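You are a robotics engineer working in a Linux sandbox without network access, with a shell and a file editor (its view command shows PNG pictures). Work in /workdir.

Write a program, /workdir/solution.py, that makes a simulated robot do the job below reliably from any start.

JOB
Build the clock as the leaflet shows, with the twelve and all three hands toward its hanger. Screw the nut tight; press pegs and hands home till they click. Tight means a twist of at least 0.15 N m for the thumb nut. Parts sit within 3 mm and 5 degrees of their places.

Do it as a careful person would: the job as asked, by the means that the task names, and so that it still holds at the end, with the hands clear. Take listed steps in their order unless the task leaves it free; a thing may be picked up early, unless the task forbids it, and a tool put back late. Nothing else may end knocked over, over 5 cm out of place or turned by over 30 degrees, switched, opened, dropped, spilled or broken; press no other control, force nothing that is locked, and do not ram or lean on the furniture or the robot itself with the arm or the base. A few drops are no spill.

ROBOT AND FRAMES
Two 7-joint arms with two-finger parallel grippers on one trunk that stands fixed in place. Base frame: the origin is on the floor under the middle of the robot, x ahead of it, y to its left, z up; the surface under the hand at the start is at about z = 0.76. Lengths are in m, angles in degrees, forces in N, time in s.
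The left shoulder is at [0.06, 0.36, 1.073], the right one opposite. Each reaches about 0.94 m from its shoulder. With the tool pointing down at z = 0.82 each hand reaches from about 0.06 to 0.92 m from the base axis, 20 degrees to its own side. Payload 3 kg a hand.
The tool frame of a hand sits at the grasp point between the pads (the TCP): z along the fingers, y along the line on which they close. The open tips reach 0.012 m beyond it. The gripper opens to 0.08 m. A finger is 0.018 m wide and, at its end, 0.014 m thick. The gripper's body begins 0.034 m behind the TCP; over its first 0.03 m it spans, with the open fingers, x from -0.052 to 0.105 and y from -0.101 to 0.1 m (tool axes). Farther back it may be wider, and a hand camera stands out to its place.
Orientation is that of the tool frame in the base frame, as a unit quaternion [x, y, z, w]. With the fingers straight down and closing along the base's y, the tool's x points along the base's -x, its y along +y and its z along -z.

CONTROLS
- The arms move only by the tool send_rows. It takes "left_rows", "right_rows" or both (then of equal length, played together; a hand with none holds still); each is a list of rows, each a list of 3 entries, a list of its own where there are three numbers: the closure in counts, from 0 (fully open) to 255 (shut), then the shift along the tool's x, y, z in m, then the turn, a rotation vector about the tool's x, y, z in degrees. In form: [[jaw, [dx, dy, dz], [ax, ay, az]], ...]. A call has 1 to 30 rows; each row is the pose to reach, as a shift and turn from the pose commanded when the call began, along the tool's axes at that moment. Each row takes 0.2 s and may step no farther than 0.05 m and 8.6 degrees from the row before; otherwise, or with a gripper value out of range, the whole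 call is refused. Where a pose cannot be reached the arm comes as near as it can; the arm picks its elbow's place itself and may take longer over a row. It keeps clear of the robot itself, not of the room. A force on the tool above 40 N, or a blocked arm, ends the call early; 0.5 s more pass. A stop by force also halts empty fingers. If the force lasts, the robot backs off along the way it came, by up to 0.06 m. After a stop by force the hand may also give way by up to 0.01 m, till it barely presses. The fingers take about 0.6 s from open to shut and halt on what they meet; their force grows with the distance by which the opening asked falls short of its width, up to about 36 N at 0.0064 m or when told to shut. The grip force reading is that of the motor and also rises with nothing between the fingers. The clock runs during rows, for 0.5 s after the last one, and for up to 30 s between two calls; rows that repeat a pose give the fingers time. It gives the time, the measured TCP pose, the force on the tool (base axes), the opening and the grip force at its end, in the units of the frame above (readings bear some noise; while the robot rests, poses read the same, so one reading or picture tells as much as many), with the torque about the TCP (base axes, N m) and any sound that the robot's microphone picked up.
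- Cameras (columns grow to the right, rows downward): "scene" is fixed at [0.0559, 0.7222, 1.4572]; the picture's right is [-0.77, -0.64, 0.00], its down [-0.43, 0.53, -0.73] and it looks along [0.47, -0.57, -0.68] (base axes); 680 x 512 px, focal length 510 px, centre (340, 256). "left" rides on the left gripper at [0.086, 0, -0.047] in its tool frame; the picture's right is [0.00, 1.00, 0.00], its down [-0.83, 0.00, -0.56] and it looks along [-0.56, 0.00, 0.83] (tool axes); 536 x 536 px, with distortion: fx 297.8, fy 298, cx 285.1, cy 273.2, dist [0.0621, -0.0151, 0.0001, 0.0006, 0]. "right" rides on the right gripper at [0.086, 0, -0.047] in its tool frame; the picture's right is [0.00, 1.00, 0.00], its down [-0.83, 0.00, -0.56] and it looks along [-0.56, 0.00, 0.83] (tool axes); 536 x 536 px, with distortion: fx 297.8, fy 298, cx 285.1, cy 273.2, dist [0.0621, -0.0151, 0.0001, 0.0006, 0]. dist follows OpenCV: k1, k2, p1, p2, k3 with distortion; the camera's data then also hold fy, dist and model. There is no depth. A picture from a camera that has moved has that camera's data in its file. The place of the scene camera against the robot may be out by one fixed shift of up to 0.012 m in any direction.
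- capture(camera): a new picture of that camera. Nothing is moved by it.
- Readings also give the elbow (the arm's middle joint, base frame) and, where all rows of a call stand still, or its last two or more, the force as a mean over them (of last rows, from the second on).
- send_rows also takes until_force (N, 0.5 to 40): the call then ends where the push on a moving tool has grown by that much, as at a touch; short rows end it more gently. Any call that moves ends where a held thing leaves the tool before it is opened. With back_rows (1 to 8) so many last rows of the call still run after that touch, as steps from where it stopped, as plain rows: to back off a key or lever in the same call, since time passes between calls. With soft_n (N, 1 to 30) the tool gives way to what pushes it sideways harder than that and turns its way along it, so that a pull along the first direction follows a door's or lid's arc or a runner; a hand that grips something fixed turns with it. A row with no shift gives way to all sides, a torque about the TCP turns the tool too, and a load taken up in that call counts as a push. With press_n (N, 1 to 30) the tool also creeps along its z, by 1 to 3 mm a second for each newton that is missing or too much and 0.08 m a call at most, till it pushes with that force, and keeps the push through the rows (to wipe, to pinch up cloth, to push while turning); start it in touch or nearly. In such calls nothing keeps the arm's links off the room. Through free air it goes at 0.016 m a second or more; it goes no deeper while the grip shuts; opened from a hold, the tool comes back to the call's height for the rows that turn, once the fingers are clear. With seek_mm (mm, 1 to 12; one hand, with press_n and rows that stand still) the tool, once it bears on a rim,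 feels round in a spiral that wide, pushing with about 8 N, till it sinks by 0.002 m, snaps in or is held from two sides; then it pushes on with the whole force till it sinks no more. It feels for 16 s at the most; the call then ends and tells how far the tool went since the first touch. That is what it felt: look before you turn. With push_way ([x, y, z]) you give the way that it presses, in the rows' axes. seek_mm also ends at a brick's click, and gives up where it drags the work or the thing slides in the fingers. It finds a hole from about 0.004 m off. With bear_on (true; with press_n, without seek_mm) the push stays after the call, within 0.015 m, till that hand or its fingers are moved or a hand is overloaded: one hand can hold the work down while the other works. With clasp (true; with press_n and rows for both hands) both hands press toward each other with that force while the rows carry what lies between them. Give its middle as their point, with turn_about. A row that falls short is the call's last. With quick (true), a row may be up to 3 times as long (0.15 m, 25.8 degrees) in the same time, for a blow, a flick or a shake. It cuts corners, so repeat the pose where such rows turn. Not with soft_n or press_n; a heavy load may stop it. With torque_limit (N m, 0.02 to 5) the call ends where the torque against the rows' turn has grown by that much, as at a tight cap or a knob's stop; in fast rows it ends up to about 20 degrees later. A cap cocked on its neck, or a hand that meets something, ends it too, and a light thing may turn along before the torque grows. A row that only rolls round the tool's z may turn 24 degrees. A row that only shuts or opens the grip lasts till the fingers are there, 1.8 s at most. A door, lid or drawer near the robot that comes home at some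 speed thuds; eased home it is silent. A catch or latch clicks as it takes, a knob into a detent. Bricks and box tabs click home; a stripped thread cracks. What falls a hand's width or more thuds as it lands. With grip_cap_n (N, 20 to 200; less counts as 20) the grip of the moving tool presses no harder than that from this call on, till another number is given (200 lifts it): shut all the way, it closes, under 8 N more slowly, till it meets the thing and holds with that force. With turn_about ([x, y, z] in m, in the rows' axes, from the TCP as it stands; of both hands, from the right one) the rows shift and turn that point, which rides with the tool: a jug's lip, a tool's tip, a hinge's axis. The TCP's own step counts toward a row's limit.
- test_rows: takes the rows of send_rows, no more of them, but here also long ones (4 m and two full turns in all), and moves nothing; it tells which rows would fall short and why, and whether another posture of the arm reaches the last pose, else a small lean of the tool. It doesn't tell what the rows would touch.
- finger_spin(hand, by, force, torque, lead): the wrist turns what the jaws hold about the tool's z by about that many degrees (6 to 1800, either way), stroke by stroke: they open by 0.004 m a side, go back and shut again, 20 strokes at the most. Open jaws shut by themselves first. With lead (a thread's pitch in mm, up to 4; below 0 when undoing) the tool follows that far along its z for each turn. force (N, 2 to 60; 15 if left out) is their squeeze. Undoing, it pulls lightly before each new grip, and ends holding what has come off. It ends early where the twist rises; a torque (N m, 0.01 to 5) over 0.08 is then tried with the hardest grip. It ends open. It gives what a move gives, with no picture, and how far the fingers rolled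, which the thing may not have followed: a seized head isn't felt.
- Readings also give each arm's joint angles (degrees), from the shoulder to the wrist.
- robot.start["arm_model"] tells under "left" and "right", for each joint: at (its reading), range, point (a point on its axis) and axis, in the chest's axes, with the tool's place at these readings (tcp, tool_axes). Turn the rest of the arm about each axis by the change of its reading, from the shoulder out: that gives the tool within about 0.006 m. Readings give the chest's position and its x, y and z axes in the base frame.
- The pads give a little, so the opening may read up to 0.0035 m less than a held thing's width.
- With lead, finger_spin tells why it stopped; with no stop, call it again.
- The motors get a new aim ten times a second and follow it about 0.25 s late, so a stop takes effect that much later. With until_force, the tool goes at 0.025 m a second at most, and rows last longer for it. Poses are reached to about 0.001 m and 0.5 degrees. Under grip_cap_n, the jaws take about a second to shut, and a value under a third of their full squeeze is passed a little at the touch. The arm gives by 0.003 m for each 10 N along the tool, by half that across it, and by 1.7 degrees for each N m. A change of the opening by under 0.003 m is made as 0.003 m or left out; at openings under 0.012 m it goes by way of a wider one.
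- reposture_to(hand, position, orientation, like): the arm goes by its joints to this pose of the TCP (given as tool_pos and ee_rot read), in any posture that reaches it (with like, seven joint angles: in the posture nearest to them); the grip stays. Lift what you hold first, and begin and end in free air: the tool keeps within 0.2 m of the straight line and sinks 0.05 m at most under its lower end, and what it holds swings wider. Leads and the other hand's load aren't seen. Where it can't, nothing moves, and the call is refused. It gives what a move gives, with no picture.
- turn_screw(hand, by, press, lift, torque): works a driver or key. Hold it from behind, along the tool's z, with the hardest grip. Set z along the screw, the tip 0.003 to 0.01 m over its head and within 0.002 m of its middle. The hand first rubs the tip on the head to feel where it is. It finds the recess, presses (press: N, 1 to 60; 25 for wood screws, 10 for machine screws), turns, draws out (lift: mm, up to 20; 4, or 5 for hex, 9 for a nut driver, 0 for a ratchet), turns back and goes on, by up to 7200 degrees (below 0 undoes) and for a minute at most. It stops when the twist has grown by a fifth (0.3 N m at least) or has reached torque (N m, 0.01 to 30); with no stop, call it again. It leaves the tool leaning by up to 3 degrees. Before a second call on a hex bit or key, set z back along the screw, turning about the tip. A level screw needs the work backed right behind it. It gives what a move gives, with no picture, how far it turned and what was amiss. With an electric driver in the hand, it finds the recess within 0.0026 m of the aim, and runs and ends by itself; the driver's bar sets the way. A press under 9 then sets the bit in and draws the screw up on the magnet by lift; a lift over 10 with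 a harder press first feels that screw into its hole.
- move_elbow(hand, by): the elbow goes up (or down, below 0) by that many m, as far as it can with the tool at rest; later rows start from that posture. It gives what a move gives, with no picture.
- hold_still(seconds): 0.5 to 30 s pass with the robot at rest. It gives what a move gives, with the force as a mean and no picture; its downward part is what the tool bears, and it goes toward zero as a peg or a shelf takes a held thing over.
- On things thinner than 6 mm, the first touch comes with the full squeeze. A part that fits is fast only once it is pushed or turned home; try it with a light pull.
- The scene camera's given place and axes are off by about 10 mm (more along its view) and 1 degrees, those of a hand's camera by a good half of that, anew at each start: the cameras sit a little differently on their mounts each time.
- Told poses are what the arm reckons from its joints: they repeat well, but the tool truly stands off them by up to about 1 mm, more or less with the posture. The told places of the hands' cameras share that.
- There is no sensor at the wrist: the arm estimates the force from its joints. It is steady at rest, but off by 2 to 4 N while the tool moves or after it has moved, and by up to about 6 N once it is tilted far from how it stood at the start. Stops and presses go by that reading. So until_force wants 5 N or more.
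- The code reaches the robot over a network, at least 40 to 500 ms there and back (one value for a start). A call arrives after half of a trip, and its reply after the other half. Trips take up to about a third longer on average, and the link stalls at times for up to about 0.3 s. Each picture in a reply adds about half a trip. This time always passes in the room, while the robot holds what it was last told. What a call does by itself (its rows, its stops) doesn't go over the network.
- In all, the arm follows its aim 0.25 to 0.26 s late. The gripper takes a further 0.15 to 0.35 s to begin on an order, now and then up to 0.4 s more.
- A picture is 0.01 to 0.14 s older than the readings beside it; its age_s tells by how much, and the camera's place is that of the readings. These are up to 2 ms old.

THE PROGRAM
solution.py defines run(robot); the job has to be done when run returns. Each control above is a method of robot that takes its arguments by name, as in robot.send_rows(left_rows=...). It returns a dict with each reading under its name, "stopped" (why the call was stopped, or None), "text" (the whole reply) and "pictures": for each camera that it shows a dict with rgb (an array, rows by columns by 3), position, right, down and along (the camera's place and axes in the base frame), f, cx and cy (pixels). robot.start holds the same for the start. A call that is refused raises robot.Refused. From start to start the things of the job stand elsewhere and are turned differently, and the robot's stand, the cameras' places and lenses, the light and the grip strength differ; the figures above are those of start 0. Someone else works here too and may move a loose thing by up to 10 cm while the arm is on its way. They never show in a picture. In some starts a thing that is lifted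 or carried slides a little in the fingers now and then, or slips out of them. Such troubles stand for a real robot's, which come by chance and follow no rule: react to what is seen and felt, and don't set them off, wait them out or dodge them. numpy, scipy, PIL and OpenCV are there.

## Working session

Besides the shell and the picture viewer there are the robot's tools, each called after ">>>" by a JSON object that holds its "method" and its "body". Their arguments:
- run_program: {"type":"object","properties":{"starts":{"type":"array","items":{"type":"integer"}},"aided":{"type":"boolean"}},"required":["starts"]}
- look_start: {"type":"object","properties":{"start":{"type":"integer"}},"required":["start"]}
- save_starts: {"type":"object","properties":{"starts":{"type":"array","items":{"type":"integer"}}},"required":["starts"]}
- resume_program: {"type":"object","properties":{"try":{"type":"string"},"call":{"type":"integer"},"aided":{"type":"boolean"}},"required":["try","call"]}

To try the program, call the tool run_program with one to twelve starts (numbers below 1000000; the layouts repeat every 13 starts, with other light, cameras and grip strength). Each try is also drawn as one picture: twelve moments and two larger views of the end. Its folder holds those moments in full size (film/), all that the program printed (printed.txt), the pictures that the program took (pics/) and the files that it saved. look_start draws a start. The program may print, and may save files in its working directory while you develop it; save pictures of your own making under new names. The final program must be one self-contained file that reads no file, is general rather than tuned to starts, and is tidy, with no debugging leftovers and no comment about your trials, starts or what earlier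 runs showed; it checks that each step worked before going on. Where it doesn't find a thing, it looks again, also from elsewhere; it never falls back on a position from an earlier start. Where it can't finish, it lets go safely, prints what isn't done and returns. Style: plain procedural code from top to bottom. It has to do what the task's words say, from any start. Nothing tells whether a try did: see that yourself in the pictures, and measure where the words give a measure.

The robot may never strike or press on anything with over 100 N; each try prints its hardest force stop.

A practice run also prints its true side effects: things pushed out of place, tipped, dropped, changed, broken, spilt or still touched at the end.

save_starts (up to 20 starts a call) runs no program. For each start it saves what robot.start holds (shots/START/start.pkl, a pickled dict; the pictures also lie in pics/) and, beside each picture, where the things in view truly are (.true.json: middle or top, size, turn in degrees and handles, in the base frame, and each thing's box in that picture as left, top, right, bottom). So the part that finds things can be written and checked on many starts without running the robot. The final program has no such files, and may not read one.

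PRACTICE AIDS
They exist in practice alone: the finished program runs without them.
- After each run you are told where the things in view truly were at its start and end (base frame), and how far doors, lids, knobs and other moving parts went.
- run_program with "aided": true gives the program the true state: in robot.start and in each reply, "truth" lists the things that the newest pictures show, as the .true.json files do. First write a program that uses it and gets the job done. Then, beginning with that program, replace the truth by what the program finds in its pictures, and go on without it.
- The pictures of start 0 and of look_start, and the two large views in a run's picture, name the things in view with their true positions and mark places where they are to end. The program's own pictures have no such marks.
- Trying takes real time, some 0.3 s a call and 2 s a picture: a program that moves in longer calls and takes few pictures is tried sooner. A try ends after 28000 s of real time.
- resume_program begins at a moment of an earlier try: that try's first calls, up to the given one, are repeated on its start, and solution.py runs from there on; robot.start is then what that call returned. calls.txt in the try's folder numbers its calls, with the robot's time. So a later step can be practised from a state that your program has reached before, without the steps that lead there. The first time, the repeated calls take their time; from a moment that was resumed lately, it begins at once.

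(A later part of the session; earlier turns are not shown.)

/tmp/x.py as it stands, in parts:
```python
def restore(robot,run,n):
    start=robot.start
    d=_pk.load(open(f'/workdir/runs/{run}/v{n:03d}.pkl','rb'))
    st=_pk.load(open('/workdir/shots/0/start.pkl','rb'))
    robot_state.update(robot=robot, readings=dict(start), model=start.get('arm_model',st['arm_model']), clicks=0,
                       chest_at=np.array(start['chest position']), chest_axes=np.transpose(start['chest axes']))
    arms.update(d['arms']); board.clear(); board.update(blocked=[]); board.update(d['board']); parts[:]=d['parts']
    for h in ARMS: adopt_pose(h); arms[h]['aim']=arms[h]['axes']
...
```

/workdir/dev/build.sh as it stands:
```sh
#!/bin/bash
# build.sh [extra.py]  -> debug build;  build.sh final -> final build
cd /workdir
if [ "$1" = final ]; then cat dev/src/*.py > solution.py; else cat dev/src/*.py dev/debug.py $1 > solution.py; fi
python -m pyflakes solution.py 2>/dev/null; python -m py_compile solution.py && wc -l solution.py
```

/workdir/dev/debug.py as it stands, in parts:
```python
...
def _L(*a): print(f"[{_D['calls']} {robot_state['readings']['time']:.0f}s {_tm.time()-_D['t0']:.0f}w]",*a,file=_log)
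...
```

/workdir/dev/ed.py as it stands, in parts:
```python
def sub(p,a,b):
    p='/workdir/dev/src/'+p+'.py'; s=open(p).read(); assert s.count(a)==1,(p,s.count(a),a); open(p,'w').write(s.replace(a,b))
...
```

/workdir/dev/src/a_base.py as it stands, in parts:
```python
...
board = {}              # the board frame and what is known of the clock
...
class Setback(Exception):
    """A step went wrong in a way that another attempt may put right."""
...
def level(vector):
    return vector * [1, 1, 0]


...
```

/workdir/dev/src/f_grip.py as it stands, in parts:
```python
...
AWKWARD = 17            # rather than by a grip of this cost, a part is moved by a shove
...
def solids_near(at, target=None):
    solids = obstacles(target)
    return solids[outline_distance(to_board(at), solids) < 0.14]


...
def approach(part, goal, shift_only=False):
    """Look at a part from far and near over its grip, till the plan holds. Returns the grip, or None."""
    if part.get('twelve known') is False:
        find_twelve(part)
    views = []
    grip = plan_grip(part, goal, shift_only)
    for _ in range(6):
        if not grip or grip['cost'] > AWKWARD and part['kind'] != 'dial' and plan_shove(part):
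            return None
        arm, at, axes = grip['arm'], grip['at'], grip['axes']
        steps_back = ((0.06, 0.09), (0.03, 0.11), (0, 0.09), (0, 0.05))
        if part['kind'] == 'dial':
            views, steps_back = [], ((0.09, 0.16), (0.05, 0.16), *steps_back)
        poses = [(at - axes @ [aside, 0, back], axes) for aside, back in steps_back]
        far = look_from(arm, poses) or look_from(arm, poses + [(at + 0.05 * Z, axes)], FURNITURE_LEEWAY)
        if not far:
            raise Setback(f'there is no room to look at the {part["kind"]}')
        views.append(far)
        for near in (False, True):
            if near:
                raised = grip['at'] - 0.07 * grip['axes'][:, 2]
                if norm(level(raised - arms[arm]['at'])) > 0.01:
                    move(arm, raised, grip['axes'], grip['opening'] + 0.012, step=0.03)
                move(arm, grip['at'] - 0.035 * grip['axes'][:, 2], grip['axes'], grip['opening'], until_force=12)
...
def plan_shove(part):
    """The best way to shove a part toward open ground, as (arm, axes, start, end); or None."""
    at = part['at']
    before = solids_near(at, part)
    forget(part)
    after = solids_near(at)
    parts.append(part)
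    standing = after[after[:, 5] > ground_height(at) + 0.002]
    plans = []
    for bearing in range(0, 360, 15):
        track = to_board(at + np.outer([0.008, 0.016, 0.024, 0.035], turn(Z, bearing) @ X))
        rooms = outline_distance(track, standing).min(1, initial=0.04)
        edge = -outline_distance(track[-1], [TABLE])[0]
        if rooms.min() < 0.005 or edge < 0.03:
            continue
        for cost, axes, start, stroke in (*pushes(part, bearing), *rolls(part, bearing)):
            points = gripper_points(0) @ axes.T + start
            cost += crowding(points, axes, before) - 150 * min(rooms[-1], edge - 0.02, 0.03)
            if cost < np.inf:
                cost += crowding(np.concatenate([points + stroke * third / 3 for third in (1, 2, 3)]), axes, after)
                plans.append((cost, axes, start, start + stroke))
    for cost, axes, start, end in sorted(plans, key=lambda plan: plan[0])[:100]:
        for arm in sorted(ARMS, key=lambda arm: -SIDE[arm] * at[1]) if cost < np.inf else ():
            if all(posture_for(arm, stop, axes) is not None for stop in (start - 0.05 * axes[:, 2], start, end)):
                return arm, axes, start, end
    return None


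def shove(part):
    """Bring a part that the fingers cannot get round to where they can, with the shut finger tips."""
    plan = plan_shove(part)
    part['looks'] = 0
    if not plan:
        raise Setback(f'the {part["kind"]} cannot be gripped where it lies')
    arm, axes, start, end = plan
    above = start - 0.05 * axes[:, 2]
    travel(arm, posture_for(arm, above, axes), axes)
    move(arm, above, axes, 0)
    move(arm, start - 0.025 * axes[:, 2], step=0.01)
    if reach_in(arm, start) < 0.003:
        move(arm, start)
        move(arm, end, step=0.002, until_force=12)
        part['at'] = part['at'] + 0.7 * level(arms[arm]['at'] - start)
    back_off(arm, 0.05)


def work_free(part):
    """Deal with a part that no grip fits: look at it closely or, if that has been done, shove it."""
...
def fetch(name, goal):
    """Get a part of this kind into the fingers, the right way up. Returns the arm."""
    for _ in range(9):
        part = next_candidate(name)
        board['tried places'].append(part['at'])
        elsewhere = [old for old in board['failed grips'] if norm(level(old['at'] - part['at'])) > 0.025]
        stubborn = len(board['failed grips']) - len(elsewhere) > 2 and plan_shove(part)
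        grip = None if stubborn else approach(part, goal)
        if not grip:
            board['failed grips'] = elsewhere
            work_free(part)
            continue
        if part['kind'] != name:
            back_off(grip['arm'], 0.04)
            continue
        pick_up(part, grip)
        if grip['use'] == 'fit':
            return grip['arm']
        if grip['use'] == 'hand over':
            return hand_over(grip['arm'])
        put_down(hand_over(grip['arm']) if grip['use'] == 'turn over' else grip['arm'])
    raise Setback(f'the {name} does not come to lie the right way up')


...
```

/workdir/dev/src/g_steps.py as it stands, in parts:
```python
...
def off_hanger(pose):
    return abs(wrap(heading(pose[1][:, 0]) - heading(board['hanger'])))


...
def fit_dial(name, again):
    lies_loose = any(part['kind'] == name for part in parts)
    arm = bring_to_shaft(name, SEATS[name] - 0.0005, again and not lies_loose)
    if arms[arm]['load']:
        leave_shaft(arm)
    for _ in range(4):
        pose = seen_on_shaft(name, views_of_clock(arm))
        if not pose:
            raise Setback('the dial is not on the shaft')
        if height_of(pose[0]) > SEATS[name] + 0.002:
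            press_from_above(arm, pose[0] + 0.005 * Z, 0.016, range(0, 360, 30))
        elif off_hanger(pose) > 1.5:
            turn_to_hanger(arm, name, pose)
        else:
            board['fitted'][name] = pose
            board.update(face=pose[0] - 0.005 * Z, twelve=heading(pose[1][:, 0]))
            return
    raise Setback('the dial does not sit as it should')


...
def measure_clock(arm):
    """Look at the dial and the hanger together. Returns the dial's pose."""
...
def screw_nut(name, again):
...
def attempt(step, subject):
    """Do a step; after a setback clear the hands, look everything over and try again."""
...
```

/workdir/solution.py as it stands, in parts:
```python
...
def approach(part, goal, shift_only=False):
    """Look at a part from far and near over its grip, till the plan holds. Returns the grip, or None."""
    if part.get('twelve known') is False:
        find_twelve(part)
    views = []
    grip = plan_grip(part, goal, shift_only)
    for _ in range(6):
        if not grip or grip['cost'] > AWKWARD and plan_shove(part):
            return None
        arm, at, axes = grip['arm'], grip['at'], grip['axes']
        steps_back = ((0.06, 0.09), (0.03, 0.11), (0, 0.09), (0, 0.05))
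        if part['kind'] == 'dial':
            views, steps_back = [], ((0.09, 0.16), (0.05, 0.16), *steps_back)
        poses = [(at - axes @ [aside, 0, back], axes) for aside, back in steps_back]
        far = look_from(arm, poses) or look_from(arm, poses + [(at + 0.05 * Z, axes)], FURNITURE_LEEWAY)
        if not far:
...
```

```bash
cd /workdir/dev; cat src/a_base.py; cat xr.py; cat debug.py; cat x10.py
```

```text
"""Build the wall clock of the leaflet with two arms and their hand cameras.

Lengths are in metres, angles in degrees and forces in newtons. A pose is a position ("at") and
a rotation matrix ("axes") in the base frame. The board frame has its origin on the work mat,
under the middle of the peg tray.
"""
import cv2
import numpy as np
from numpy.linalg import norm
from scipy import ndimage
from scipy.optimize import least_squares
from scipy.spatial.transform import Rotation

X, Y, Z = np.eye(3)
ARMS = ('right', 'left')
OTHER = {'left': 'right', 'right': 'left'}
SIDE = {'left': 1, 'right': -1}

FINGER_TIP = 0.012      # how far the tips reach beyond the TCP
FULL_OPENING = 0.08
TOUCH = 7               # force that ends a guarded move

robot_state = {}        # the robot, its newest readings and its arm model
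arms = {}               # for each arm: commanded pose, jaw, camera calibration, load
board = {}              # the board frame and what is known of the clock
parts = []              # the loose parts as they were last seen


class Setback(Exception):
    """A step went wrong in a way that another attempt may put right."""


# ---------------------------------------------------------------- geometry

def unit(vector):
    return vector / norm(vector)


def turn(axis, degrees):
    return cv2.Rodrigues(np.radians(degrees) * np.asarray(axis, float))[0]


def rotation_vector(axes):
    return Rotation.from_matrix(axes).as_rotvec(degrees=True)


def attitude(yaw, pitch=0, roll=0):
    """Tool axes. All zero: fingers down, camera toward the robot. Pitch lifts the camera."""
    return turn(Z, yaw) @ np.diag([-1., 1., -1.]) @ turn(Y, pitch) @ turn(X, roll)


def align(start, end):
    """The least rotation that takes one direction into another."""
    axis = np.cross(start, end)
    if norm(axis) < 1e-9:
        return np.eye(3) if start @ end > 0 else turn(X, 180)
    return turn(unit(axis), angle_between(start, end))


def angle_between(first, second):
    return np.degrees(np.arccos(np.clip(unit(first) @ unit(second), -1, 1)))


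def heading(vector):
    return np.degrees(np.arctan2(vector[1], vector[0]))


def wrap(degrees, period=360):
    return (degrees + period / 2) % period - period / 2


def level(vector):
    return vector * [1, 1, 0]


def at_height(point, height):
    """The point straight above or below, so high over the mat."""
    return np.array([point[0], point[1], board['at'][2] + height])


def from_board(x, y, z):
    return board['at'] + board['axes'] @ [x, y, z]


def to_board(points):
    return (points - board['at']) @ board['axes']


def grid_points(xs, ys, zs):
    return np.stack(np.meshgrid(xs, ys, zs), -1).reshape(-1, 3)


# ---------------------------------------------------------------- readings and kinematics

def call(control, **arguments):
    robot = robot_state['robot']
    try:
        reply = getattr(robot, control)(**arguments)
    except robot.Refused as refusal:
        raise Setback(f'{control} was refused: {refusal}') from None
    robot_state['readings'].update(reply)
    robot_state['clicks'] += any(word in line for line in reply.get('text', '').splitlines()
                                 if line.startswith('heard') for word in ('snap', 'click'))
    return reply


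def reading(arm, name):
    return np.array(robot_state['readings'][f'{arm}_{name}'])


def tool_pose(arm):
    return reading(arm, 'tool_pos'), Rotation.from_quat(reading(arm, 'ee_rot')).as_matrix()


def forward(arm, joints):
    """The tool pose for these joint angles, with a point on each joint's axis and that axis."""
    model = robot_state['model'][arm]
    rotation, shift = robot_state['chest_axes'], robot_state['chest_at']
    points, axes = [], []
    for point, axis, rest, angle in zip(model['point'], model['axis'], model['at'], joints):
        points.append(rotation @ point + shift)
        axes.append(rotation @ axis)
        step = turn(axes[-1], angle - rest)
        rotation, shift = step @ rotation, step @ (shift - points[-1]) + points[-1]
    tool_axes = rotation @ np.transpose(model['tool_axes'])
    return rotation @ model['tcp'] + shift, tool_axes, np.array(points), np.array(axes)


def refine_joints(arm, joints, at, axes):
    """Joint angles near the given ones that reach the pose, the third joint held; or None."""
    joints = np.array(joints, float)
    free = [0, 1, 3, 4, 5, 6]
    for _ in range(25):
        tool_at, tool_axes, points, joint_axes = forward(arm, joints)
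        error = np.r_[at - tool_at, 0.3 * cv2.Rodrigues(axes @ tool_axes.T)[0].ravel()]
        if np.abs(error).max() < 3e-4:
            return joints
        slopes = np.r_[np.cross(joint_axes, tool_at - points).T, 0.3 * joint_axes.T][:, free]
        step = np.degrees(np.linalg.solve(slopes.T @ slopes + 1e-4 * np.eye(6), slopes.T @ error))
        joints[free] += step * min(1, 20 / np.abs(step).max())
    return None


def within_range(arm, joints, spare=4):
    low, high = np.transpose(robot_state['model'][arm]['range'])
    return joints is not None and bool(np.all((joints > low + spare) & (joints < high - spare)))


def solve_joints(arm, at, axes, swing=0):
    """The elbow-up posture for a pose, with the third joint at `swing`; None if out of reach."""
    shoulder = forward(arm, robot_state['model'][arm]['at'])[2][0]
    bearing = heading(at - shoulder)
    lean = rotation_vector(align(-Z, axes[:, 2]))
    upright = align(axes[:, 2], -Z) @ axes
    roll = -SIDE[arm] * (bearing - heading(-upright[:, 0]))
    joints = np.array([-SIDE[arm] * bearing, 20, 0, 130, 0, 30, wrap(roll + 45) - 45])
    easy = shoulder + 0.5 * unit(level(at - shoulder)) + (at[2] - shoulder[2]) * Z
    for share in np.linspace(0, 1, 3 + int(norm(lean) / 25)):
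        joints[2] = swing * share
        joints = refine_joints(arm, joints, easy + share * (at - easy), turn(lean, share) @ upright)
        if joints is None:
            return None
    joints[6] = wrap(joints[6] + 45) - 45
    return joints if within_range(arm, joints) else None


# ---------------------------------------------------------------- short moves

def jaw_count(opening):
    return int(round(255 * (1 - opening / FULL_OPENING)))


def adopt_pose(arm):
    """Take the measured pose for the commanded one, as after a stop or a press."""
    arms[arm]['at'], arms[arm]['axes'] = tool_pose(arm)


def move(arm, at, axes=None, opening=None, step=0.04, **limits):
    """Move the tool in a straight line. Returns the robot's reply."""
    state = arms[arm]
    if opening is not None:
        state['jaw'] = jaw_count(opening)
    if axes is not None:
        state['aim'] = axes
    shift = state['axes'].T @ (at - state['at'])
    spin = rotation_vector(state['axes'].T @ state['aim'])
    count = int(np.clip(np.ceil(max(norm(shift) / step, norm(spin) / 8)), 1, 30))
    rows = [[state['jaw'], (shift * k / count).tolist(), (spin * k / count).tolist()]
            for k in range(1, count + 1)]
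    reply = call('send_rows', **{f'{arm}_rows': rows}, **limits)
    adopt_pose(arm)
    if not reply['stopped'] and norm(state['at'] - at) < 0.003:
        state['at'], state['axes'] = at, state['aim']
    return reply


def stand(arm, count=1, **limits):
    """Send rows that keep the pose, for the fingers or for a press."""
    rows = [[arms[arm]['jaw'], [0, 0, 0], [0, 0, 0]]] * count
    reply = call('send_rows', **{f'{arm}_rows': rows}, **limits)
    if reply['stopped'] or 'press_n' in limits:
        adopt_pose(arm)
    return reply


def set_opening(arm, opening):
    """Open or shut the fingers. Returns the gap that they then have."""
    arms[arm]['jaw'] = jaw_count(opening)
    stand(arm)
    return float(reading(arm, 'finger_gap'))


def back_off(arm, distance):
    """Draw the tool back along its own axis."""
    return move(arm, arms[arm]['at'] - distance * arms[arm]['aim'][:, 2])

def restore(robot,run,n):
    start=robot.start
    d=_pk.load(open(f'/workdir/runs/{run}/v{n:03d}.pkl','rb'))
    st=_pk.load(open('/workdir/shots/0/start.pkl','rb'))
    robot_state.update(robot=robot, readings=dict(start), model=start.get('arm_model',st['arm_model']), clicks=0,
                       chest_at=np.array(start['chest position']), chest_axes=np.transpose(start['chest axes']))
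    arms.update(d['arms']); board.clear(); board.update(blocked=[]); board.update(d['board']); parts[:]=d['parts']
    for h in ARMS: adopt_pose(h); arms[h]['aim']=arms[h]['axes']


# ================= development hooks (not part of the final program)
import pickle as _pk, time as _tm, traceback as _tb
_log=open('log.txt','w',buffering=1); _D={'n':0,'calls':0,'t0':_tm.time(),'truth':None}
np.set_printoptions(suppress=True,precision=4,linewidth=200)
def _L(*a): print(f"[{_D['calls']} {robot_state['readings']['time']:.0f}s {_tm.time()-_D['t0']:.0f}w]",*a,file=_log)
def _mm(v): return str((np.asarray(v)*1000).round(1).tolist())
_call=call
def call(control,**k):
    _D['calls']+=1
    r=_call(control,**k)
    if control=='capture': _D['truth']=r.get('truth'); _D['rgb']=r['pictures'][k['camera']]['rgb']
    else:
        x=[l[:200] for l in r['text'].split('\n') if not any(l.startswith(p) for p in ('left','right','chest','time','stops so'))]
        h=k.get('hand') or ('left' if 'left_rows' in k else 'right')
        if x or 'press_n' in k: _L('   ',control,h,{a:b for a,b in k.items() if a in ('press_n','seek_mm','until_force')},r[h+'_tool_pos'],'F',r[h+'_force'],'gap',r[h+'_finger_gap'],x)
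    return r
_look=look
def look(arm):
    v=_look(arm); _D['n']+=1; v['n']=_D['n']; v['truth']=_D['truth']
    d={k:x for k,x in v.items() if k not in ('rgb','open')}
    d.update(png=cv2.imencode('.png',_D['rgb'][...,::-1])[1],arms=arms,board=board,parts=parts,call=_D['calls'],joints={h:reading(h,'joint angles') for h in ARMS})
    _pk.dump(d,open(f"v{_D['n']:03d}.pkl",'wb')); return v
def _centre(name,at,axes):
    if 'peg' in name: return at-0.0035*axes[:,2]
    if name in POINTERS: return at+axes[:,0]*{'hour hand':.0213,'minute hand':.0363,'second hand':.0388}[name]
    return at-0.004*Z if name=='dial' else at
def _err(name,at,axes,truth=None):
    c=_centre(name,at,axes); key={'gold peg':'gold hour','red peg':'red hour'}.get(name,name)
    T=[t for t in (truth or _D['truth'] or []) if key in t['name'] and 'centre' in t]
    s=f"{name} b{_mm(to_board(at))} up{axes[2,2]:.2f} hd{heading(axes[:,0] if name in POINTERS or name=='dial' else -axes[:,2]):.1f}"
    if T:
        t=min(T,key=lambda t:norm(c-t['centre'])); s+=f" err{_mm(c-t['centre'])} true yaw{wrap(t.get('yaw',0)+90):.0f} tilt{t.get('tilt')}"
    return s
def _wrap(name,after=None,before=None):
    f=globals()[name]
    def g(*a,**k):
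        if before: before(*a,**k)
        t=_tm.process_time(); r=f(*a,**k)
        if after: _L(name,f'v{_D["n"]} {_tm.process_time()-t:.1f}c',after(r,*a,**k))
        return r
    globals()[name]=g
def _held(arm):
    l=arms[arm]['load']; return f"{arm} hold{_mm(l['at'])} ax{l['axes'][:,2].round(2)} "+_err(l['kind'],arms[arm]['at']+arms[arm]['axes']@l['at'],arms[arm]['axes']@l['axes'])
def _ypr(R): y,p,r=Rotation.from_matrix(R@np.diag([-1.,1,-1])).as_euler('ZYX',degrees=True); return [round(y),round(p),round(-r)]
_wrap('calibrate',lambda r,h:f"{h} {_mm(arms[h]['calibration'][:3])} {arms[h]['calibration'][3:].round(2)} off{_mm(arms[h]['offset'])} board{board['at']} {heading(board['axes'][:,0]):.2f}")
_wrap('list_parts',lambda _r,r:''.join('\n      '+_err(p['kind'],p['at'],p['axes'],[t for v in r for t in v['truth'] or []])+f" q{p.get('quality',0):.2f}" for p in parts))
_wrap('look_again',lambda r,p,v:_err(p['kind'],p['at'],p['axes'])+f" q{p.get('quality',0):.2f} n{len(v)}")
_wrap('plan_grip',lambda r,*a:r and f"{r['arm']} {r['use']} c{r['cost']:.1f} {_ypr(r['axes'])} b{_mm(to_board(r['at']))} w{r['width']} o{r['opening']:.3f}")
_wrap('pick_up',lambda r,*a,**k:f"{a[1]['arm']} {a[1]['use']} gap {reading(a[1]['arm'],'finger_gap')}")
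_wrap('look_again_at_dial',lambda r,p,v:_err(p['kind'],p['at'],p['axes']))
_wrap('see_load',lambda r,v:_held(v['arm']),lambda v:_L('  prior',_held(v['arm'])))
_wrap('see_held_dial',lambda r,v:_held(v['arm']),lambda v:_L('  prior',_held(v['arm'])))
_wrap('locate_shaft',lambda r,*a:f"{r} {board['shaft']}")
_wrap('locate_hanger',lambda r,*a:f"{r} {heading(board['hanger']):.2f}")
_wrap('track_dial',lambda r,*a:f"{board['face']} {board['twelve']:.2f}")
_wrap('seen_on_shaft',lambda r,n,v:r and _err(n,*r))
_wrap('peg_stands',lambda r,a,h:f"{h} {r}")
for _n in ('put_down','hand_over','press_from_above','turn_to_hanger','tip_over','step_aside'): _wrap(_n,lambda r,*a:f"{a[0]} {r}")
_wrap('attempt',lambda r,s,x:f"==== {s.__name__} {x} {r}")
_print=print
def print(*a,**k):
    if 'file' not in k: _L('PRINT',*a,'' if _tb.format_exc().startswith(('NoneType')) or 'Setback:' in _tb.format_exc().splitlines()[-1] else _tb.format_exc())
    _print(*a,**k)
_run=run
def run(robot):
    try: _run(robot)
    except Exception: _print(_tb.format_exc()[-1200:]); _L(_tb.format_exc())
_wrap('measure_clock',lambda r,a:_err('dial',*r)+f" hanger{heading(board['hanger']):.1f} shaft{board['shaft']}")
def _hole_err(arm):
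    T=_D['truth'] or []; l=arms[arm]['load']; c=arms[arm]['at']+arms[arm]['axes']@l['at']
    P=[t for t in T if 'hour peg' in t['name'] and 'centre' in t]; D=[t for t in T if 'dial' in t['name'] and 'centre' in t]
    if not P or not D: return ''
    p=min(P,key=lambda t:norm(c-t['centre'])); h=min((np.array(D[0]['centre'])+turn(Z,D[0]['yaw']+90)@x for x in DIAL_HOLES),key=lambda h:norm(level(h-c)))
    tip=arms[arm]['at']+arms[arm]['axes']@tip_of_peg(arm); mine=min((hole_at(k) for k in range(12)),key=lambda h:norm(level(h-c)))
    return f" true peg-hole{_mm(arms[arm]['axes'].T@level(p['centre']-h))} mine tip-hole{_mm(arms[arm]['axes'].T@(tip-mine))}"
_wrap('see_tip',lambda r,v:_held(v['arm'])+_hole_err(v['arm']))
_wrap('touch_with_peg',lambda r,a,s:f"{r:.4f} miss{_mm(arms[a]['axes'].T@(arms[a]['at']+arms[a]['axes']@tip_of_peg(a)-s))}")
_wrap('shove',lambda r,p:p['kind'])
_wrap('plan_shove',lambda r,p:r and f"{r[0]} {_ypr(r[1])} {_mm(to_board(r[2]))} {_mm(to_board(r[3]))}")

def _truth_near(arm,at):
    v=look_at(arm,at,0.2,30); T=[t for t in v['truth'] if 'peg' in t['name'] and t['centre'][2]<0.79]
    if not T: return None,''
    t=min(T,key=lambda t:norm(np.array(t['centre'])-at)); c=np.array(t['centre']); d=level(c-board['shaft'])
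    return c,f"{_mm(d)} r{norm(d)*1000:.0f} yaw{t['yaw']} tilt{t.get('tilt')}"
_handiness=handiness
def handiness(p): return _handiness(p)+30*(norm(level(p['at']-board['shaft']))<0.125)
_shove=shove
def shove(p):
    _L('TRUE before',_truth_near('left',p['at']+0.02*unit(level(p['at']-board['shaft'])))[1]); _shove(p)
def run(robot):
    start_up(robot)
    for s in ((take_stock,None),(secure_edge_pegs,None),(fit_washer,'rubber washer'),(fit_dial,'dial'),(fit_washer,'brass washer'),(screw_nut,'nut')): attempt(*s)
    rng=np.random.default_rng(int(board['at'][0]*1000+board['at'][1]*7000)%1000)
    corners=list(rng.permutation([-68,-112,68,112,-22,158,-158,22]))
    for hour,ang in zip((1,2,4,5,7,8),corners):
        try:
            arm=fetch('gold peg',hole_at(hour)); out=turn(Z,ang)@X; spot=board['shaft']+0.104*out
            for yaw in (ang+180,ang):
                axes=attitude(yaw); j=posture_for(arm,at_height(spot,0.09),axes)
                if j is not None: break
            travel(arm,j,axes); move(arm,at_height(spot+0.002*out,0.045),step=0.01); let_go(arm,0.024); move(arm,at_height(spot,0.1))
            c,s=_truth_near(arm,spot+0.02*out); _L('DROPPED',ang,s)
            goal=board['shaft']+0.096*(turn(Z,ang)@X); way=unit(level(goal-c))
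            if 0.008<norm(level(goal-c))<0.06 and way@out<-0.4:
                axes=attitude(heading(way)); a=at_height(c-0.025*way,0.015); b=at_height(goal-0.024*way,0.015)
                if crowding(gripper_points(0)@axes.T+b,axes,obstacles())>3 or posture_for(arm,a+0.05*Z,axes) is None: axes=attitude(heading(way)+180)
                if crowding(gripper_points(0)@axes.T+b,axes,obstacles())<5 and posture_for(arm,a+0.05*Z,axes) is not None:
                    travel(arm,posture_for(arm,a+0.05*Z,axes),axes); move(arm,a+0.05*Z,axes,0); move(arm,a,step=0.01,until_force=9); move(arm,b,step=0.003,until_force=7); back_off(arm,0.06)
                    _L('PUSHED',_truth_near(arm,spot+0.02*out)[1])
            list_parts(look_over())
        except Exception: _L(_tb.format_exc())
        attempt(set_peg,hour)
    attempt(draw_back,None)
```

```bash
cd /workdir/dev; cat src/e_find.py | sed -n 300,484p; cat ed.py
```

```text
    return spot


def sightings_in(view, colour, centre, half):
    """Places where a patch of this colour is thick enough for a head or a hub, with its size."""
    step = 0.001
    points = plane_points(at_height(centre, 0.005), board['axes'], half, step)
    eye = camera_pose(view)[0]
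    mask = fill_holes(colour_mask(*sample(view, points), colour, step)) > 0.5
    if colour == 'gold':
        mask &= ~on_hanger(eye, points)
    depth = cv2.distanceTransform(mask.astype(np.uint8), cv2.DIST_L2, 5) * step
    peaks = (depth > 0.0036) & (depth < 0.022) & (depth >= cv2.dilate(depth, disc(6)) - 0.0003)
    labels, count = ndimage.label(peaks, np.ones((3, 3)))
    middles = np.round(ndimage.center_of_mass(peaks, labels, range(1, count + 1))).astype(int)
    return [(depth[row, column], come_to_ground(eye, points[row, column])) for row, column in middles]


def could_be_loose(spot):
    """Whether a part might lie here, and not a piece of the clock, the leaflet or the floor."""
    x, y, _ = to_board(spot)
    on_table = x > TABLE_EDGE - 0.003 and y > TABLE_END
    on_leaflet = x > 0.2 and y > 0.1
    on_shaft = norm(level(spot - board['shaft'])) < 0.022
    seated = any(norm(level(spot - hole_at(hour))) < 0.011 for hour in board['pegs'])
    return on_table and not (on_leaflet or on_shaft or seated)


def resting_poses(name, spot):
    """The ways in which such a part can lie at a place, as (shape, position, axes)."""
    kind, ground = KINDS[name], ground_height(spot)
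    shape = kind['shape']
    flat, side = (at_height(spot, ground + kind[size] / 2) for size in ('height', 'width'))
    if 'washer' in name:
        on_post = min(norm(to_board(spot)[:2] - centre) for centre in POSTS) < 0.008
        return [(shape, flat + on_post * POST_TOP * Z, np.eye(3))]
    if name == 'nut':
        return [(shape, flat, np.eye(3))] + [(shape, side, turn(Z, yaw) @ turn(Y, 90)) for yaw in range(0, 180, 30)]
    if 'peg' in name:
        poses = [(shape, side, turn(Z, yaw) @ turn(Y, 90)) for yaw in range(0, 360, 20)]
        poses += [(shape, side, turn(Z, yaw) @ turn(Y, 134)) for yaw in range(0, 360, 30)]     # on the bevel
        holes = [from_board(*hole) for hole in TRAY_HOLES] + [hole_at(hour) for hour in range(12) if 'face' in board]
        if norm(level(spot - holes), axis=1).min() < 0.009:
            return poses + [([PEG_HEAD], flat, np.eye(3))]
        return poses + [(shape, flat, turn(X, 180)), (shape, at_height(spot, ground + PEG_TIP), np.eye(3))]
    dip = np.degrees(kind['width'] / 2 / reach_of(shape))
    rolls = ((flat, np.eye(3)), (flat, turn(Y, 1.1 * dip) @ turn(X, 180)),
             (side, turn(Y, dip) @ turn(X, 90)), (side, turn(Y, dip) @ turn(X, -90)))
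    return [(shape, at, turn(Z, yaw) @ roll) for yaw in range(0, 360, 5) for at, roll in rolls]


def grounds_near(spot):
    return {ground_height(spot + shift) for shift in grid_points([-0.014, 0, 0.014], [-0.014, 0, 0.014], [0])}


def peg_kind(hour):
    return 'red peg' if hour % 3 == 0 else 'gold peg'


def still_loose(name):
    if 'peg' in name:
        return any(peg_kind(hour) == name for hour in range(1, 13) if hour not in board['pegs'])
    return name not in board['fitted']


def loose_patches(views, centre, colour, half, step):
    """Patches round a loose part, without the pegs of its colour that are home in the dial."""
    patches = [make_patch(view, centre, colour, half, step) for view in views]
    for hour in board['pegs']:
        if peg_kind(hour) == f'{colour} peg' and norm(hole_at(hour) - centre) < half + 0.03:
            for patch in patches:
                screen_off(patch, [PEG_HEAD], hole_at(hour) + 0.006 * Z, np.eye(3))
    return patches


def best_guess(views, colour, spot, uneven):
    """The kind and the resting pose that explain the views best, with that pose roughly fitted."""
    guesses = []
    for name, kind in KINDS.items():
        if kind['colour'] != colour or not still_loose(name):
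            continue
        half = 0.094 if name in POINTERS else 0.028
        patches = loose_patches(views, spot, colour, half, 0.001)
        blank = sum(np.sum((patch['mask'] * patch['weight']) ** 2) for patch in patches)
        poses, tried = resting_poses(name, spot), []
        if name not in POINTERS:
            poses = [(shape, fit_pose(patches, shape, at, axes, [0.01, 0.01, 0, 0, 0, 0], rounds=2)[0], axes)
                     for shape, at, axes in poses]
        for pose in sorted(poses, key=lambda pose: np.sum(mismatch(patches, *pose) ** 2)):
            if len(tried) < 6 and all(norm(rotation_vector(pose[2] @ other.T)) > 25 for other in tried):
                tried.append(pose[2])
                slack = [0.01, 0.01, 0.004 if uneven else 0.001, 1, 1, 30]
                at, axes, left = fit_pose(patches, *pose, slack, rounds=5)
                # A loose peg nearly always lies on its side.
                unusual = pose[0] is PEG and abs(pose[2][2, 2]) > 0.1
                guesses.append((blank - left * (1.25 if unusual else 1), name, pose, at, axes))
    return max(guesses, key=lambda guess: guess[0])[1:] if guesses else None


def best_views(views, spot):
    """The three nearest views that show a place; of those from one side, only the newest."""
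    chosen = []
    for view in reversed(views):
        eye = camera_pose(view)[0]
        in_sight = sample(view, plane_points(spot, np.eye(3), 0.006, 0.003))[1].mean() > 0.7
        if in_sight and all(norm(eye - other) > 0.03 for other, _ in chosen):
            chosen.append((eye, view))
    return [view for _, view in sorted(chosen, key=lambda choice: norm(choice[0] - spot))[:3]]


def identify(views, colour, spot):
    """The part of this colour that best explains what the views show at a place; or None."""
    views = best_views(views, spot)
    grounds = grounds_near(spot)
    uneven = len(grounds) > 1
    guess = views and best_guess(views, colour, spot, uneven)
    if not guess:
        return None
    name, (shape, rest_at, rest_axes), at, axes = guess
    eye = camera_pose(views[0])[0]
    step = 0.0005 if norm(eye - spot) < 0.2 else 0.0008
    patches = loose_patches(views, at, colour, reach_of(shape) + 0.008, step)
    axes = axes @ align(rest_axes[2], axes[2])
    at, axes, left = fit_pose(patches, shape, at, axes, [0.01, 0.01, 0.003 if uneven else 0.001, 0, 0, 30])
    leaning = fit_pose(patches, shape, at, axes, [0.01, 0.01, 0.003, 12, 12, 30])
    leans = left - leaning[2] > (0.15 if uneven else 0.4) * left and norm(rotation_vector(leaning[1] @ axes.T)) > 6
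    if leans:
        at, axes, _ = leaning
    quality = overlap(patches, shape, at, axes)
    # What a part rests on tells its height better than the pictures do.
    height = min((ground + height_of(rest_at) - ground_height(spot) for ground in grounds),
                 key=lambda height: abs(height - height_of(at)))
    if not leans and (len(views) == 1 or abs(height - height_of(at)) < 0.004):
        at = at_height(rays_to_height(eye, at, np.clip(height_of(at), height - 0.0015, height + 0.0015)), height)
    return {'kind': name, 'at': at, 'axes': axes, 'quality': quality} if quality > 0.5 else None


def covered_by_part(spot, found):
    solids = [solid for part in found for solid in part_solids(part)]
    return bool(solids) and outline_distance(to_board(spot), solids).min() < 0.004


def find_parts(views, colours, centre, half):
    """All loose parts of these colours that the views show in a stretch of the table."""
    found = []
    for colour in colours:
        sightings = [each for view in views for each in sightings_in(view, colour, centre, half)]
        tried, same_colour = [], []
        for _, spot in sorted(sightings, key=lambda sighting: -sighting[0]):
            fresh = all(norm(spot - other) > 0.006 for other in tried) and not covered_by_part(spot, same_colour)
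            if fresh and could_be_loose(spot):
                tried.append(spot)
                part = identify(views, colour, spot)
                if part and could_be_loose(part['at']) and not covered_by_part(part['at'], same_colour):
                    same_colour.append(part)
        found += same_colour
    return found


def look_over(closely=False):
    """Pictures of the whole work place."""
    if closely:
        stations = [(x, y, 0.24) for y in np.arange(-0.3, 0.7, 0.16) for x in (-0.14, 0.1)]
    else:
        stations = [(-0.04, y, 0.33) for y in (-0.2, -0.02, 0.17, 0.33, 0.52)]
    views = []
    for x, y, distance in stations:
        arm = nearest_arm(from_board(x, y, 0))
        if reading(arm, 'finger_gap') < FULL_OPENING - 0.005:
            set_opening(arm, FULL_OPENING)
        views.append(look_from(arm, [view_pose(from_board(x + (30 - pitch) * 0.002, y, 0), distance, yaw, pitch)
                                     for yaw in (0, -40, 40) for pitch in (30, 20, 10, 0)]))
    return [view for view in views if view]


def list_parts(views):
    """List the loose parts anew."""
    inspected = [part for part in parts if part.get('looks')]
    parts.clear()
    dial = 'dial' not in board['fitted'] and find_dial(views)
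    if dial and not (norm(level(dial['at'] - board['shaft'])) < 0.005 and dial['axes'][2, 2] > 0.997):
        parts.append(dial)
    for part in find_parts(views, ('gold', 'red', 'black'), from_board(0.03, 0.17, 0), (0.28, 0.64)):
        # What was seen from close by is trusted more, as long as the part has kept its place.
        parts.append(next((old for old in inspected if norm(old['at'] - part['at']) < 0.005), part))
def sub(p,a,b):
    p='/workdir/dev/src/'+p+'.py'; s=open(p).read(); assert s.count(a)==1,(p,s.count(a),a); open(p,'w').write(s.replace(a,b))
def setdef(p,name,text):
    """replace the top-level function `name` by text"""
    import re
    p='/workdir/dev/src/'+p+'.py'; s=open(p).read(); a=s.index(f'\ndef {name}(')+1
    m=re.search(r'\n\n\n(?=\S)',s[a:]); b=a+m.start() if m else len(s.rstrip('\n'))
    text=text.strip('\n')
    open(p,'w').write(s[:a]+text+s[b:] if text else s[:a]+s[b+3:])
```

```bash
cd /workdir/runs/042_start10; grep -n "" log.txt | sed -n 1,400p | grep -n -i -E "nut|spin|measure|PRINT" | cut -c1-260 | head -50; sed -n 170,215p calls.txt | cut -c1-150
```

```text
12:12:      nut b[-100.6, -105.9, 4.5] up1.00 hd-149.4 err[-1.2, -0.7, 0.5] true yaw15 tilt0 q0.93
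28:28:      minute hand b[-163.6, -29.7, 4.5] up1.00 hd-24.9 q0.76
44:44:[66 110s 168w] PRINT Setback: the rubber washer cannot be gripped where it lies. 
49:49:      nut b[-100.5, -106.0, 4.5] up1.00 hd54.3 err[-1.1, -0.8, 0.5] true yaw15 tilt0 q0.94
65:65:      minute hand b[-163.7, -29.8, 4.5] up1.00 hd-24.8 q0.77
105:105:[155 256s 387w] look_again v48 0.1c nut b[-97.7, -107.1, 13.5] up0.00 hd-34.3 err[1.7, -2.0, 9.5] true yaw15 tilt0 q0.66 n1
107:107:[157 258s 390w] look_again v49 0.2c nut b[-99.9, -105.2, 4.5] up1.00 hd-121.6 err[-0.5, -0.1, 0.5] true yaw15 tilt0 q0.97 n2
109:109:[160 262s 394w] look_again v50 0.3c nut b[-99.8, -105.2, 4.5] up1.00 hd52.7 err[-0.4, -0.1, 0.5] true yaw15 tilt0 q0.96 n3
112:112:[167 272s 407w]   prior right hold[0.0, 0.0, 9.0] ax[ 0.  0. -1.] nut b[-59.8, 224.4, 108.3] up1.00 hd-132.6 err[-0.6, 0.4, 0.3] true yaw45 tilt0
113:113:[167 272s 407w] see_load v51 0.0c right hold[-0.1, -0.0, 8.3] ax[ 0.01  0.   -1.  ] nut b[-59.8, 224.5, 109.0] up1.00 hd105.3 err[-0.6, 0.5, 1.0] true yaw45 tilt0
116:116:[173 344s 568w]     finger_spin right {} [0.5197, 0.0491, 0.8335] F [-0.4, 0.7, 1.1] gap 0.0399 ['fingers rolled: 1080.0', 'strokes: 7']
117:117:[175 408s 770w]     finger_spin right {} [0.5199, 0.0498, 0.8291] F [-1.1, 1.7, -1.6] gap 0.0399 ['fingers rolled: 900.0', 'strokes: 6']
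118:118:[177 443s 883w]     finger_spin right {} [0.5189, 0.0496, 0.8314] F [-0.1, -1.5, -0.5] gap 0.0399 ['fingers rolled: 184.0', 'strokes: 4', 'stopped: the twist at the wrist rose to the torque asked for']
119:119:[183 448s 892w] seen_on_shaft v54 0.0c nut b[-60.7, 224.7, 54.6] up1.00 hd-74.0 err[0.5, -0.3, 1.6] true yaw25 tilt0
121:121:[185 450s 896w] measure_clock v55 0.1c dial b[-61.1, 224.0, 42.4] up1.00 hd-6.2 err[0.0, 0.0, 0.4] true yaw-6 tilt0 hanger-0.2 shaft[0.519 0.049 0.769]
122:122:[189 453s 902w] seen_on_shaft v57 0.0c nut b[-61.3, 224.2, 56.4] up1.00 hd-74.9 err[-0.1, -0.8, 3.4] true yaw25 tilt0
123:123:[195 473s 948w]     finger_spin right {} [0.5201, 0.0492, 0.8313] F [0.5, -0.2, -0.3] gap 0.0403 ['fingers rolled: -1.0', 'strokes: 2', 'stopped: it turns too hard, or the strokes slip, at about 0.26 N m']
124:124:[204 484s 969w]     send_rows right {} [0.5194, 0.0495, 0.8224] F [-0.5, 0.2, 2.1] gap 0.041 ['stopped in row 1 (right hand): the torque grew by the amount asked; the commanded pose is now the measured one']
126:126:[206 487s 973w] PRINT Setback: the dial turned with the nut. 
142:142:      minute hand b[-163.9, -29.9, 4.5] up1.00 hd-25.0 q0.76
144:144:[223 518s 1023w] seen_on_shaft v66 0.0c nut b[-61.2, 224.5, 56.1] up1.00 hd115.3 err[-0.0, -0.5, 3.1] true yaw30 tilt0
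145:145:[227 521s 1028w] seen_on_shaft v68 0.0c nut b[-61.3, 224.5, 55.9] up1.00 hd59.8 err[-0.1, -0.5, 2.9] true yaw30 tilt0
146:146:[233 542s 1078w]     finger_spin right {} [0.5189, 0.0495, 0.8312] F [-0.2, -1.2, -0.2] gap 0.0407 ['fingers rolled: 2.0', 'strokes: 2', 'stopped: the twist at the wrist rose to the torque asked for']
147:147:[239 546s 1083w] seen_on_shaft v71 0.0c nut b[-60.2, 224.1, 55.5] up1.00 hd17.2 err[-0.1, -0.8, 2.5] true yaw27 tilt0
149:149:[241 548s 1086w] measure_clock v72 0.1c dial b[-61.3, 223.6, 42.3] up1.00 hd-6.1 err[-1.1, -0.4, 0.3] true yaw-6 tilt0 hanger0.2 shaft[0.5189 0.0486 0.769 ]
150:150:[245 551s 1092w] seen_on_shaft v74 0.0c nut b[-60.8, 224.3, 55.5] up1.00 hd14.1 err[-0.7, -0.7, 2.5] true yaw27 tilt0
151:151:[251 570s 1132w]     finger_spin right {} [0.5192, 0.0493, 0.8308] F [-0.4, 0.1, 0.7] gap 0.0403 ['fingers rolled: -2.0', 'strokes: 2', 'stopped: it turns too hard, or the strokes slip, at about 0.26 N m']
152:152:[260 582s 1151w]     send_rows right {} [0.5182, 0.0495, 0.8216] F [-2.9, 2.7, -0.7] gap 0.041 ['stopped in row 1 (right hand): the torque grew by the amount asked; the commanded pose is now the measured one']
154:154:[262 584s 1157w] PRINT Setback: the dial turned with the nut. 
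170:170:      minute hand b[-164.2, -30.0, 4.5] up1.00 hd-24.9 q0.76
172:172:[278 617s 1214w] seen_on_shaft v83 0.0c nut b[-61.3, 223.9, 55.5] up1.00 hd92.1 err[-0.1, -0.1, 2.5] true yaw30 tilt0
173:173:[282 619s 1219w] seen_on_shaft v85 0.0c nut b[-61.5, 223.8, 55.7] up1.00 hd101.6 err[-0.3, -0.1, 2.7] true yaw30 tilt0
174:174:[288 640s 1257w]     finger_spin right {} [0.5186, 0.0497, 0.8308] F [0.2, -0.4, -0.7] gap 0.0407 ['fingers rolled: 2.0', 'strokes: 2', 'stopped: the twist at the wrist rose to the torque asked for']
175:175:[294 644s 1263w] seen_on_shaft v88 0.0c nut b[-61.0, 223.9, 55.5] up1.00 hd30.9 err[0.2, -0.0, 2.5] true yaw27 tilt0
177:177:[296 646s 1267w] measure_clock v89 0.1c dial b[-61.3, 224.1, 42.8] up1.00 hd-6.2 err[-0.2, 0.1, 0.8] true yaw-6 tilt0 hanger0.0 shaft[0.5188 0.0491 0.769 ]
178:178:[300 649s 1273w] seen_on_shaft v91 0.0c nut b[-60.9, 224.3, 54.8] up1.00 hd34.8 err[0.3, 0.3, 1.8] true yaw27 tilt0
179:179:[306 668s 1310w]     finger_spin right {} [0.5195, 0.0493, 0.831] F [-1.3, 0.2, -0.1] gap 0.0403 ['fingers rolled: -9.0', 'strokes: 2', 'stopped: it turns too hard, or the strokes slip, at about 0.25 N m']
180:180:[315 680s 1332w]     send_rows right {} [0.5188, 0.0493, 0.8228] F [-1.4, 0.9, 1.2] gap 0.041 ['stopped in row 1 (right hand): the torque grew by the amount asked; the commanded pose is now the measured one']
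182:182:[317 682s 1336w] PRINT Setback: the dial turned with the nut. 
199:199:      minute hand b[-163.9, -29.9, 4.5] up1.00 hd-24.9 q0.77
200:200:[333 714s 1387w] seen_on_shaft v100 0.0c nut b[-61.4, 224.3, 55.9] up1.00 hd56.9 err[-0.2, 0.3, 2.9] true yaw37 tilt0
201:201:[337 716s 1392w] seen_on_shaft v102 0.0c nut b[-61.5, 223.9, 56.2] up1.00 hd-26.6 err[-0.4, -0.1, 3.2] true yaw37 tilt0
202:202:[343 736s 1432w]     finger_spin right {} [0.5194, 0.0489, 0.8303] F [0.9, 0.2, 0.3] gap 0.0407 ['fingers rolled: 12.0', 'strokes: 2', 'stopped: the twist at the wrist rose to the torque asked for']
203:203:[349 740s 1440w] seen_on_shaft v105 0.0c nut b[-61.2, 223.7, 56.2] up1.00 hd56.4 err[-0.1, -0.2, 3.2] true yaw26 tilt0
205:205:[351 742s 1443w] measure_clock v106 0.1c dial b[-60.9, 223.5, 42.4] up1.00 hd-5.5 err[-0.8, -0.5, 0.4] true yaw-5 tilt0 hanger0.7 shaft[0.5192 0.0485 0.769 ]
206:206:[355 745s 1449w] seen_on_shaft v108 0.0c nut b[-60.7, 223.6, 55.3] up1.00 hd35.1 err[0.5, -0.3, 2.3] true yaw26 tilt0
207:207:[361 765s 1487w]     finger_spin right {} [0.5197, 0.0491, 0.8315] F [1.6, -1.6, -0.6] gap 0.0403 ['fingers rolled: -9.0', 'strokes: 2', 'stopped: it turns too hard, or the strokes slip, at about 0.29 N m']
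208:208:[370 776s 1511w]     send_rows right {} [0.5197, 0.0487, 0.8227] F [-0.6, 0.2, 0.7] gap 0.0407 ['stopped in row 1 (right hand): the torque grew by the amount asked; the commanded pose is now the measured one']
210:210:[372 779s 1516w] PRINT Setback: the dial turned with the nut. 
226:226:      minute hand b[-163.9, -30.2, 4.5] up1.00 hd-24.9 q0.77
170 274.1 s send_rows
171 275.1 s send_rows
172 278.3 s send_rows
173 343.5 s finger_spin
174 344.8 s send_rows
175 407.5 s finger_spin
176 409.0 s send_rows
177 443.1 s finger_spin
178 444.3 s send_rows
179 445.6 s send_rows
180 446.7 s reposture_to
181 446.8 s capture
182 447.9 s send_rows
183 448.0 s capture
184 449.8 s reposture_to
185 449.9 s capture
186 452.1 s reposture_to
187 452.2 s capture
188 453.2 s send_rows
189 453.3 s capture
190 454.6 s send_rows
191 455.8 s reposture_to
192 455.9 s capture
193 456.7 s send_rows
194 459.9 s send_rows
195 472.8 s finger_spin
196 474.0 s send_rows
197 475.2 s send_rows
198 476.1 s send_rows
199 477.0 s reposture_to
200 477.1 s capture
201 478.0 s send_rows
202 481.6 s send_rows
203 483.3 s send_rows
204 484.2 s send_rows
205 485.2 s send_rows
206 486.6 s send_rows
207 487.9 s send_rows
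208 489.9 s reposture_to
209 490.0 s capture
210 491.5 s reposture_to
211 491.6 s capture
212 493.3 s reposture_to
213 493.4 s capture
214 494.6 s send_rows
215 497.7 s reposture_to
```

```bash
cd /workdir/dev; python - <<'E'
from ed import *
sub('f_grip',"""        elsewhere = [old for old in board['failed grips'] if norm(level(old['at'] - part['at'])) > 0.025]
        stubborn = len(board['failed grips']) - len(elsewhere) > 2 and plan_shove(part)
        grip = None if stubborn else approach(part, goal)
        if not grip:
            board['failed grips'] = elsewhere
            work_free(part)
""","""        failures = sum(norm(level(old['at'] - part['at'])) < 0.025 for old in board['failed grips'])
        grip = None if failures > 2 and plan_shove(part) else approach(part, goal)
        if not grip:
            work_free(part)
""")
sub('f_grip',"""        if not grip or grip['cost'] > AWKWARD and part['kind'] != 'dial' and plan_shove(part):""",
"""        if not grip or grip['cost'] > AWKWARD and plan_shove(part):""")
sub('f_grip',"""    at = part['at']
    before = solids_near(at, part)
""","""    if part['kind'] == 'dial':
        return None
    at = part['at']
    before = solids_near(at, part)
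""")
sub('f_grip',"""    arm, axes, start, end = plan
    above = start""","""    board['failed grips'] = [old for old in board['failed grips'] if norm(level(old['at'] - part['at'])) > 0.025]
    arm, axes, start, end = plan
    above = start""")
sub('f_grip',"""    if part['kind'] == 'dial':
        raise Setback('the dial cannot be gripped where it lies')
    if part.get('looks'):
        shove(part)
""","""    if part.get('looks') or part['kind'] == 'dial':
        shove(part)
""")
sub('g_steps',"""    for _ in range(4):
        part = min(parts, key=room_to_roll)""","""    for _ in range(6):
        part = min(parts, key=room_to_roll)""")
E
cat > x11.py <<'E'

ATTEMPTS=3
def run(robot):
    try:
        restore(robot,'042_start10',55)
        board.setdefault('last arm','right')
        arm='right'
        _L('dial off',off_hanger(measure_clock(arm)))
        attempt(lambda n,a: screw_nut(n,True),'nut')
        _L('dial off',off_hanger(measure_clock(arm)))
    except Exception: _L(_tb.format_exc())
E
cat xr.py x11.py > /tmp/x.py; ./build.sh /tmp/x.py; awk 'length>120' src/*.py; sed -n 30,46p ../runs/042_start10/log.txt | cut -c1-200
```

```text
2531 solution.py
      rubber washer b[-58.0, 193.9, 1.5] up1.00 hd116.1 err[-72.9, 338.9, -8.5] true yaw0 tilt0 q0.55
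[49 57s 103w] attempt v20 19.9c ==== take_stock None True
[49 57s 107w] plan_grip v20 2.3c right shift c11.6 [63, 0, 12] b[-225.9, 109.1, 10.7] w0.014 o0.022
[51 80s 123w] look_again v21 0.1c gold peg b[-222.8, 107.7, -2.0] up-0.00 hd66.1 err[-0.5, 0.3, 0.0] true yaw-24 tilt90 q0.94 n1
[51 80s 125w] plan_grip v21 2.1c right shift c11.5 [66, 0, 12] b[-225.3, 108.8, 10.7] w0.014 o0.022
[54 85s 130w] look_again v22 0.3c gold peg b[-223.1, 107.6, -2.0] up0.00 hd66.4 err[-0.8, 0.2, 0.0] true yaw-24 tilt90 q0.93 n2
[54 85s 133w] plan_grip v22 2.0c right shift c11.4 [66, 0, 12] b[-225.6, 108.7, 10.7] w0.014 o0.022
[58 93s 141w] pick_up v22 0.0c right shift gap 0.0122
[63 100s 155w] put_down v22 0.1c right None
[63 100s 155w] attempt v22 7.0c ==== secure_edge_pegs None True
[63 100s 158w] plan_grip v22 3.9c None
[64 107s 164w] step_aside v22 0.0c right True
[66 110s 168w] TRUE before [16.4, -158.8, 0.0] r160 yaw-90.0 tilt0
[66 110s 168w] plan_shove v23 0.0c None
[66 110s 168w] PRINT Setback: the rubber washer cannot be gripped where it lies. 
[70 117s 175w] step_aside v24 0.0c left True
[75 125s 182w] step_aside v26 0.0c right True
```

>>> {"method": "resume_program", "body": {"try": "042_start10", "call": 185, "aided": true}}

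```text
start 10: the program ran to its end; ended at 643 s after 87 calls; force stops 1, the hardest at 40 N; side effects: none; picture: runs/043_start10/film.png
truly, at the start (base frame, m): rubber washer middle [0.595, -0.32, 0.779], turned -90.0 degrees; clock dial middle [0.575, 0.285, 0.778], turned 50.0 degrees; brass washer middle [0.535, -0.32, 0.779], turned -90.0 degrees; thumb nut middle [0.48, -0.28, 0.773], turned -75.0 degrees; gold hour peg middle [0.536, -0.109, 0.781], turned -90.0 degrees; gold hour peg middle [0.715, -0.202, 0.767], turned 22.0 degrees; red hour peg middle [0.58, -0.153, 0.781], turned -90.0 degrees; gold hour peg middle [0.383, -0.279, 0.776], turned -29.0 degrees; gold hour peg middle [0.534, -0.28, 0.776], turned 87.0 degrees; red hour peg middle [0.664, -0.239, 0.776], turned 21.0 degrees; gold hour peg middle [0.58, -0.197, 0.781], turned -90.0 degrees; gold hour peg middle [0.359, -0.064, 0.767], turned -114.0 degrees; red hour peg middle [0.674, 0.024, 0.776], turned 134.0 degrees; gold hour peg middle [0.581, -0.39, 0.769], turned -93.0 degrees; gold hour peg middle [0.58, -0.109, 0.781], turned -90.0 degrees; red hour peg middle [0.739, -0.252, 0.767], turned 86.0 degrees
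truly, at the end (base frame, m): clock dial middle [0.521, 0.049, 0.807], turned -95.0 degrees; brass washer middle [0.521, 0.05, 0.817], turned -64.0 degrees; thumb nut middle [0.521, 0.049, 0.823], turned 115.0 degrees; gold hour peg middle [0.536, -0.109, 0.781], turned -90.0 degrees; gold hour peg middle [0.715, -0.202, 0.767], turned 22.0 degrees; red hour peg middle [0.58, -0.153, 0.781], turned -90.0 degrees; gold hour peg middle [0.385, -0.276, 0.776], turned 59.0 degrees; gold hour peg middle [0.53, -0.28, 0.776], turned 166.0 degrees; red hour peg middle [0.662, -0.235, 0.776], turned 108.0 degrees; gold hour peg middle [0.58, -0.197, 0.781], turned -90.0 degrees; gold hour peg middle [0.419, -0.05, 0.776], turned -143.0 degrees; red hour peg middle [0.671, 0.022, 0.776], turned -143.0 degrees; gold hour peg middle [0.581, -0.39, 0.769], turned -93.0 degrees; gold hour peg middle [0.58, -0.109, 0.781], turned -90.0 degrees; red hour peg middle [0.739, -0.252, 0.767], turned 86.0 degrees; hour hand middle [0.455, -0.111, 0.773], turned 180.0 degrees
Setback: the right hand has no room to look.
Setback: the right arm did not get where it was sent.
Setback: the right hand has no room to look.
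```

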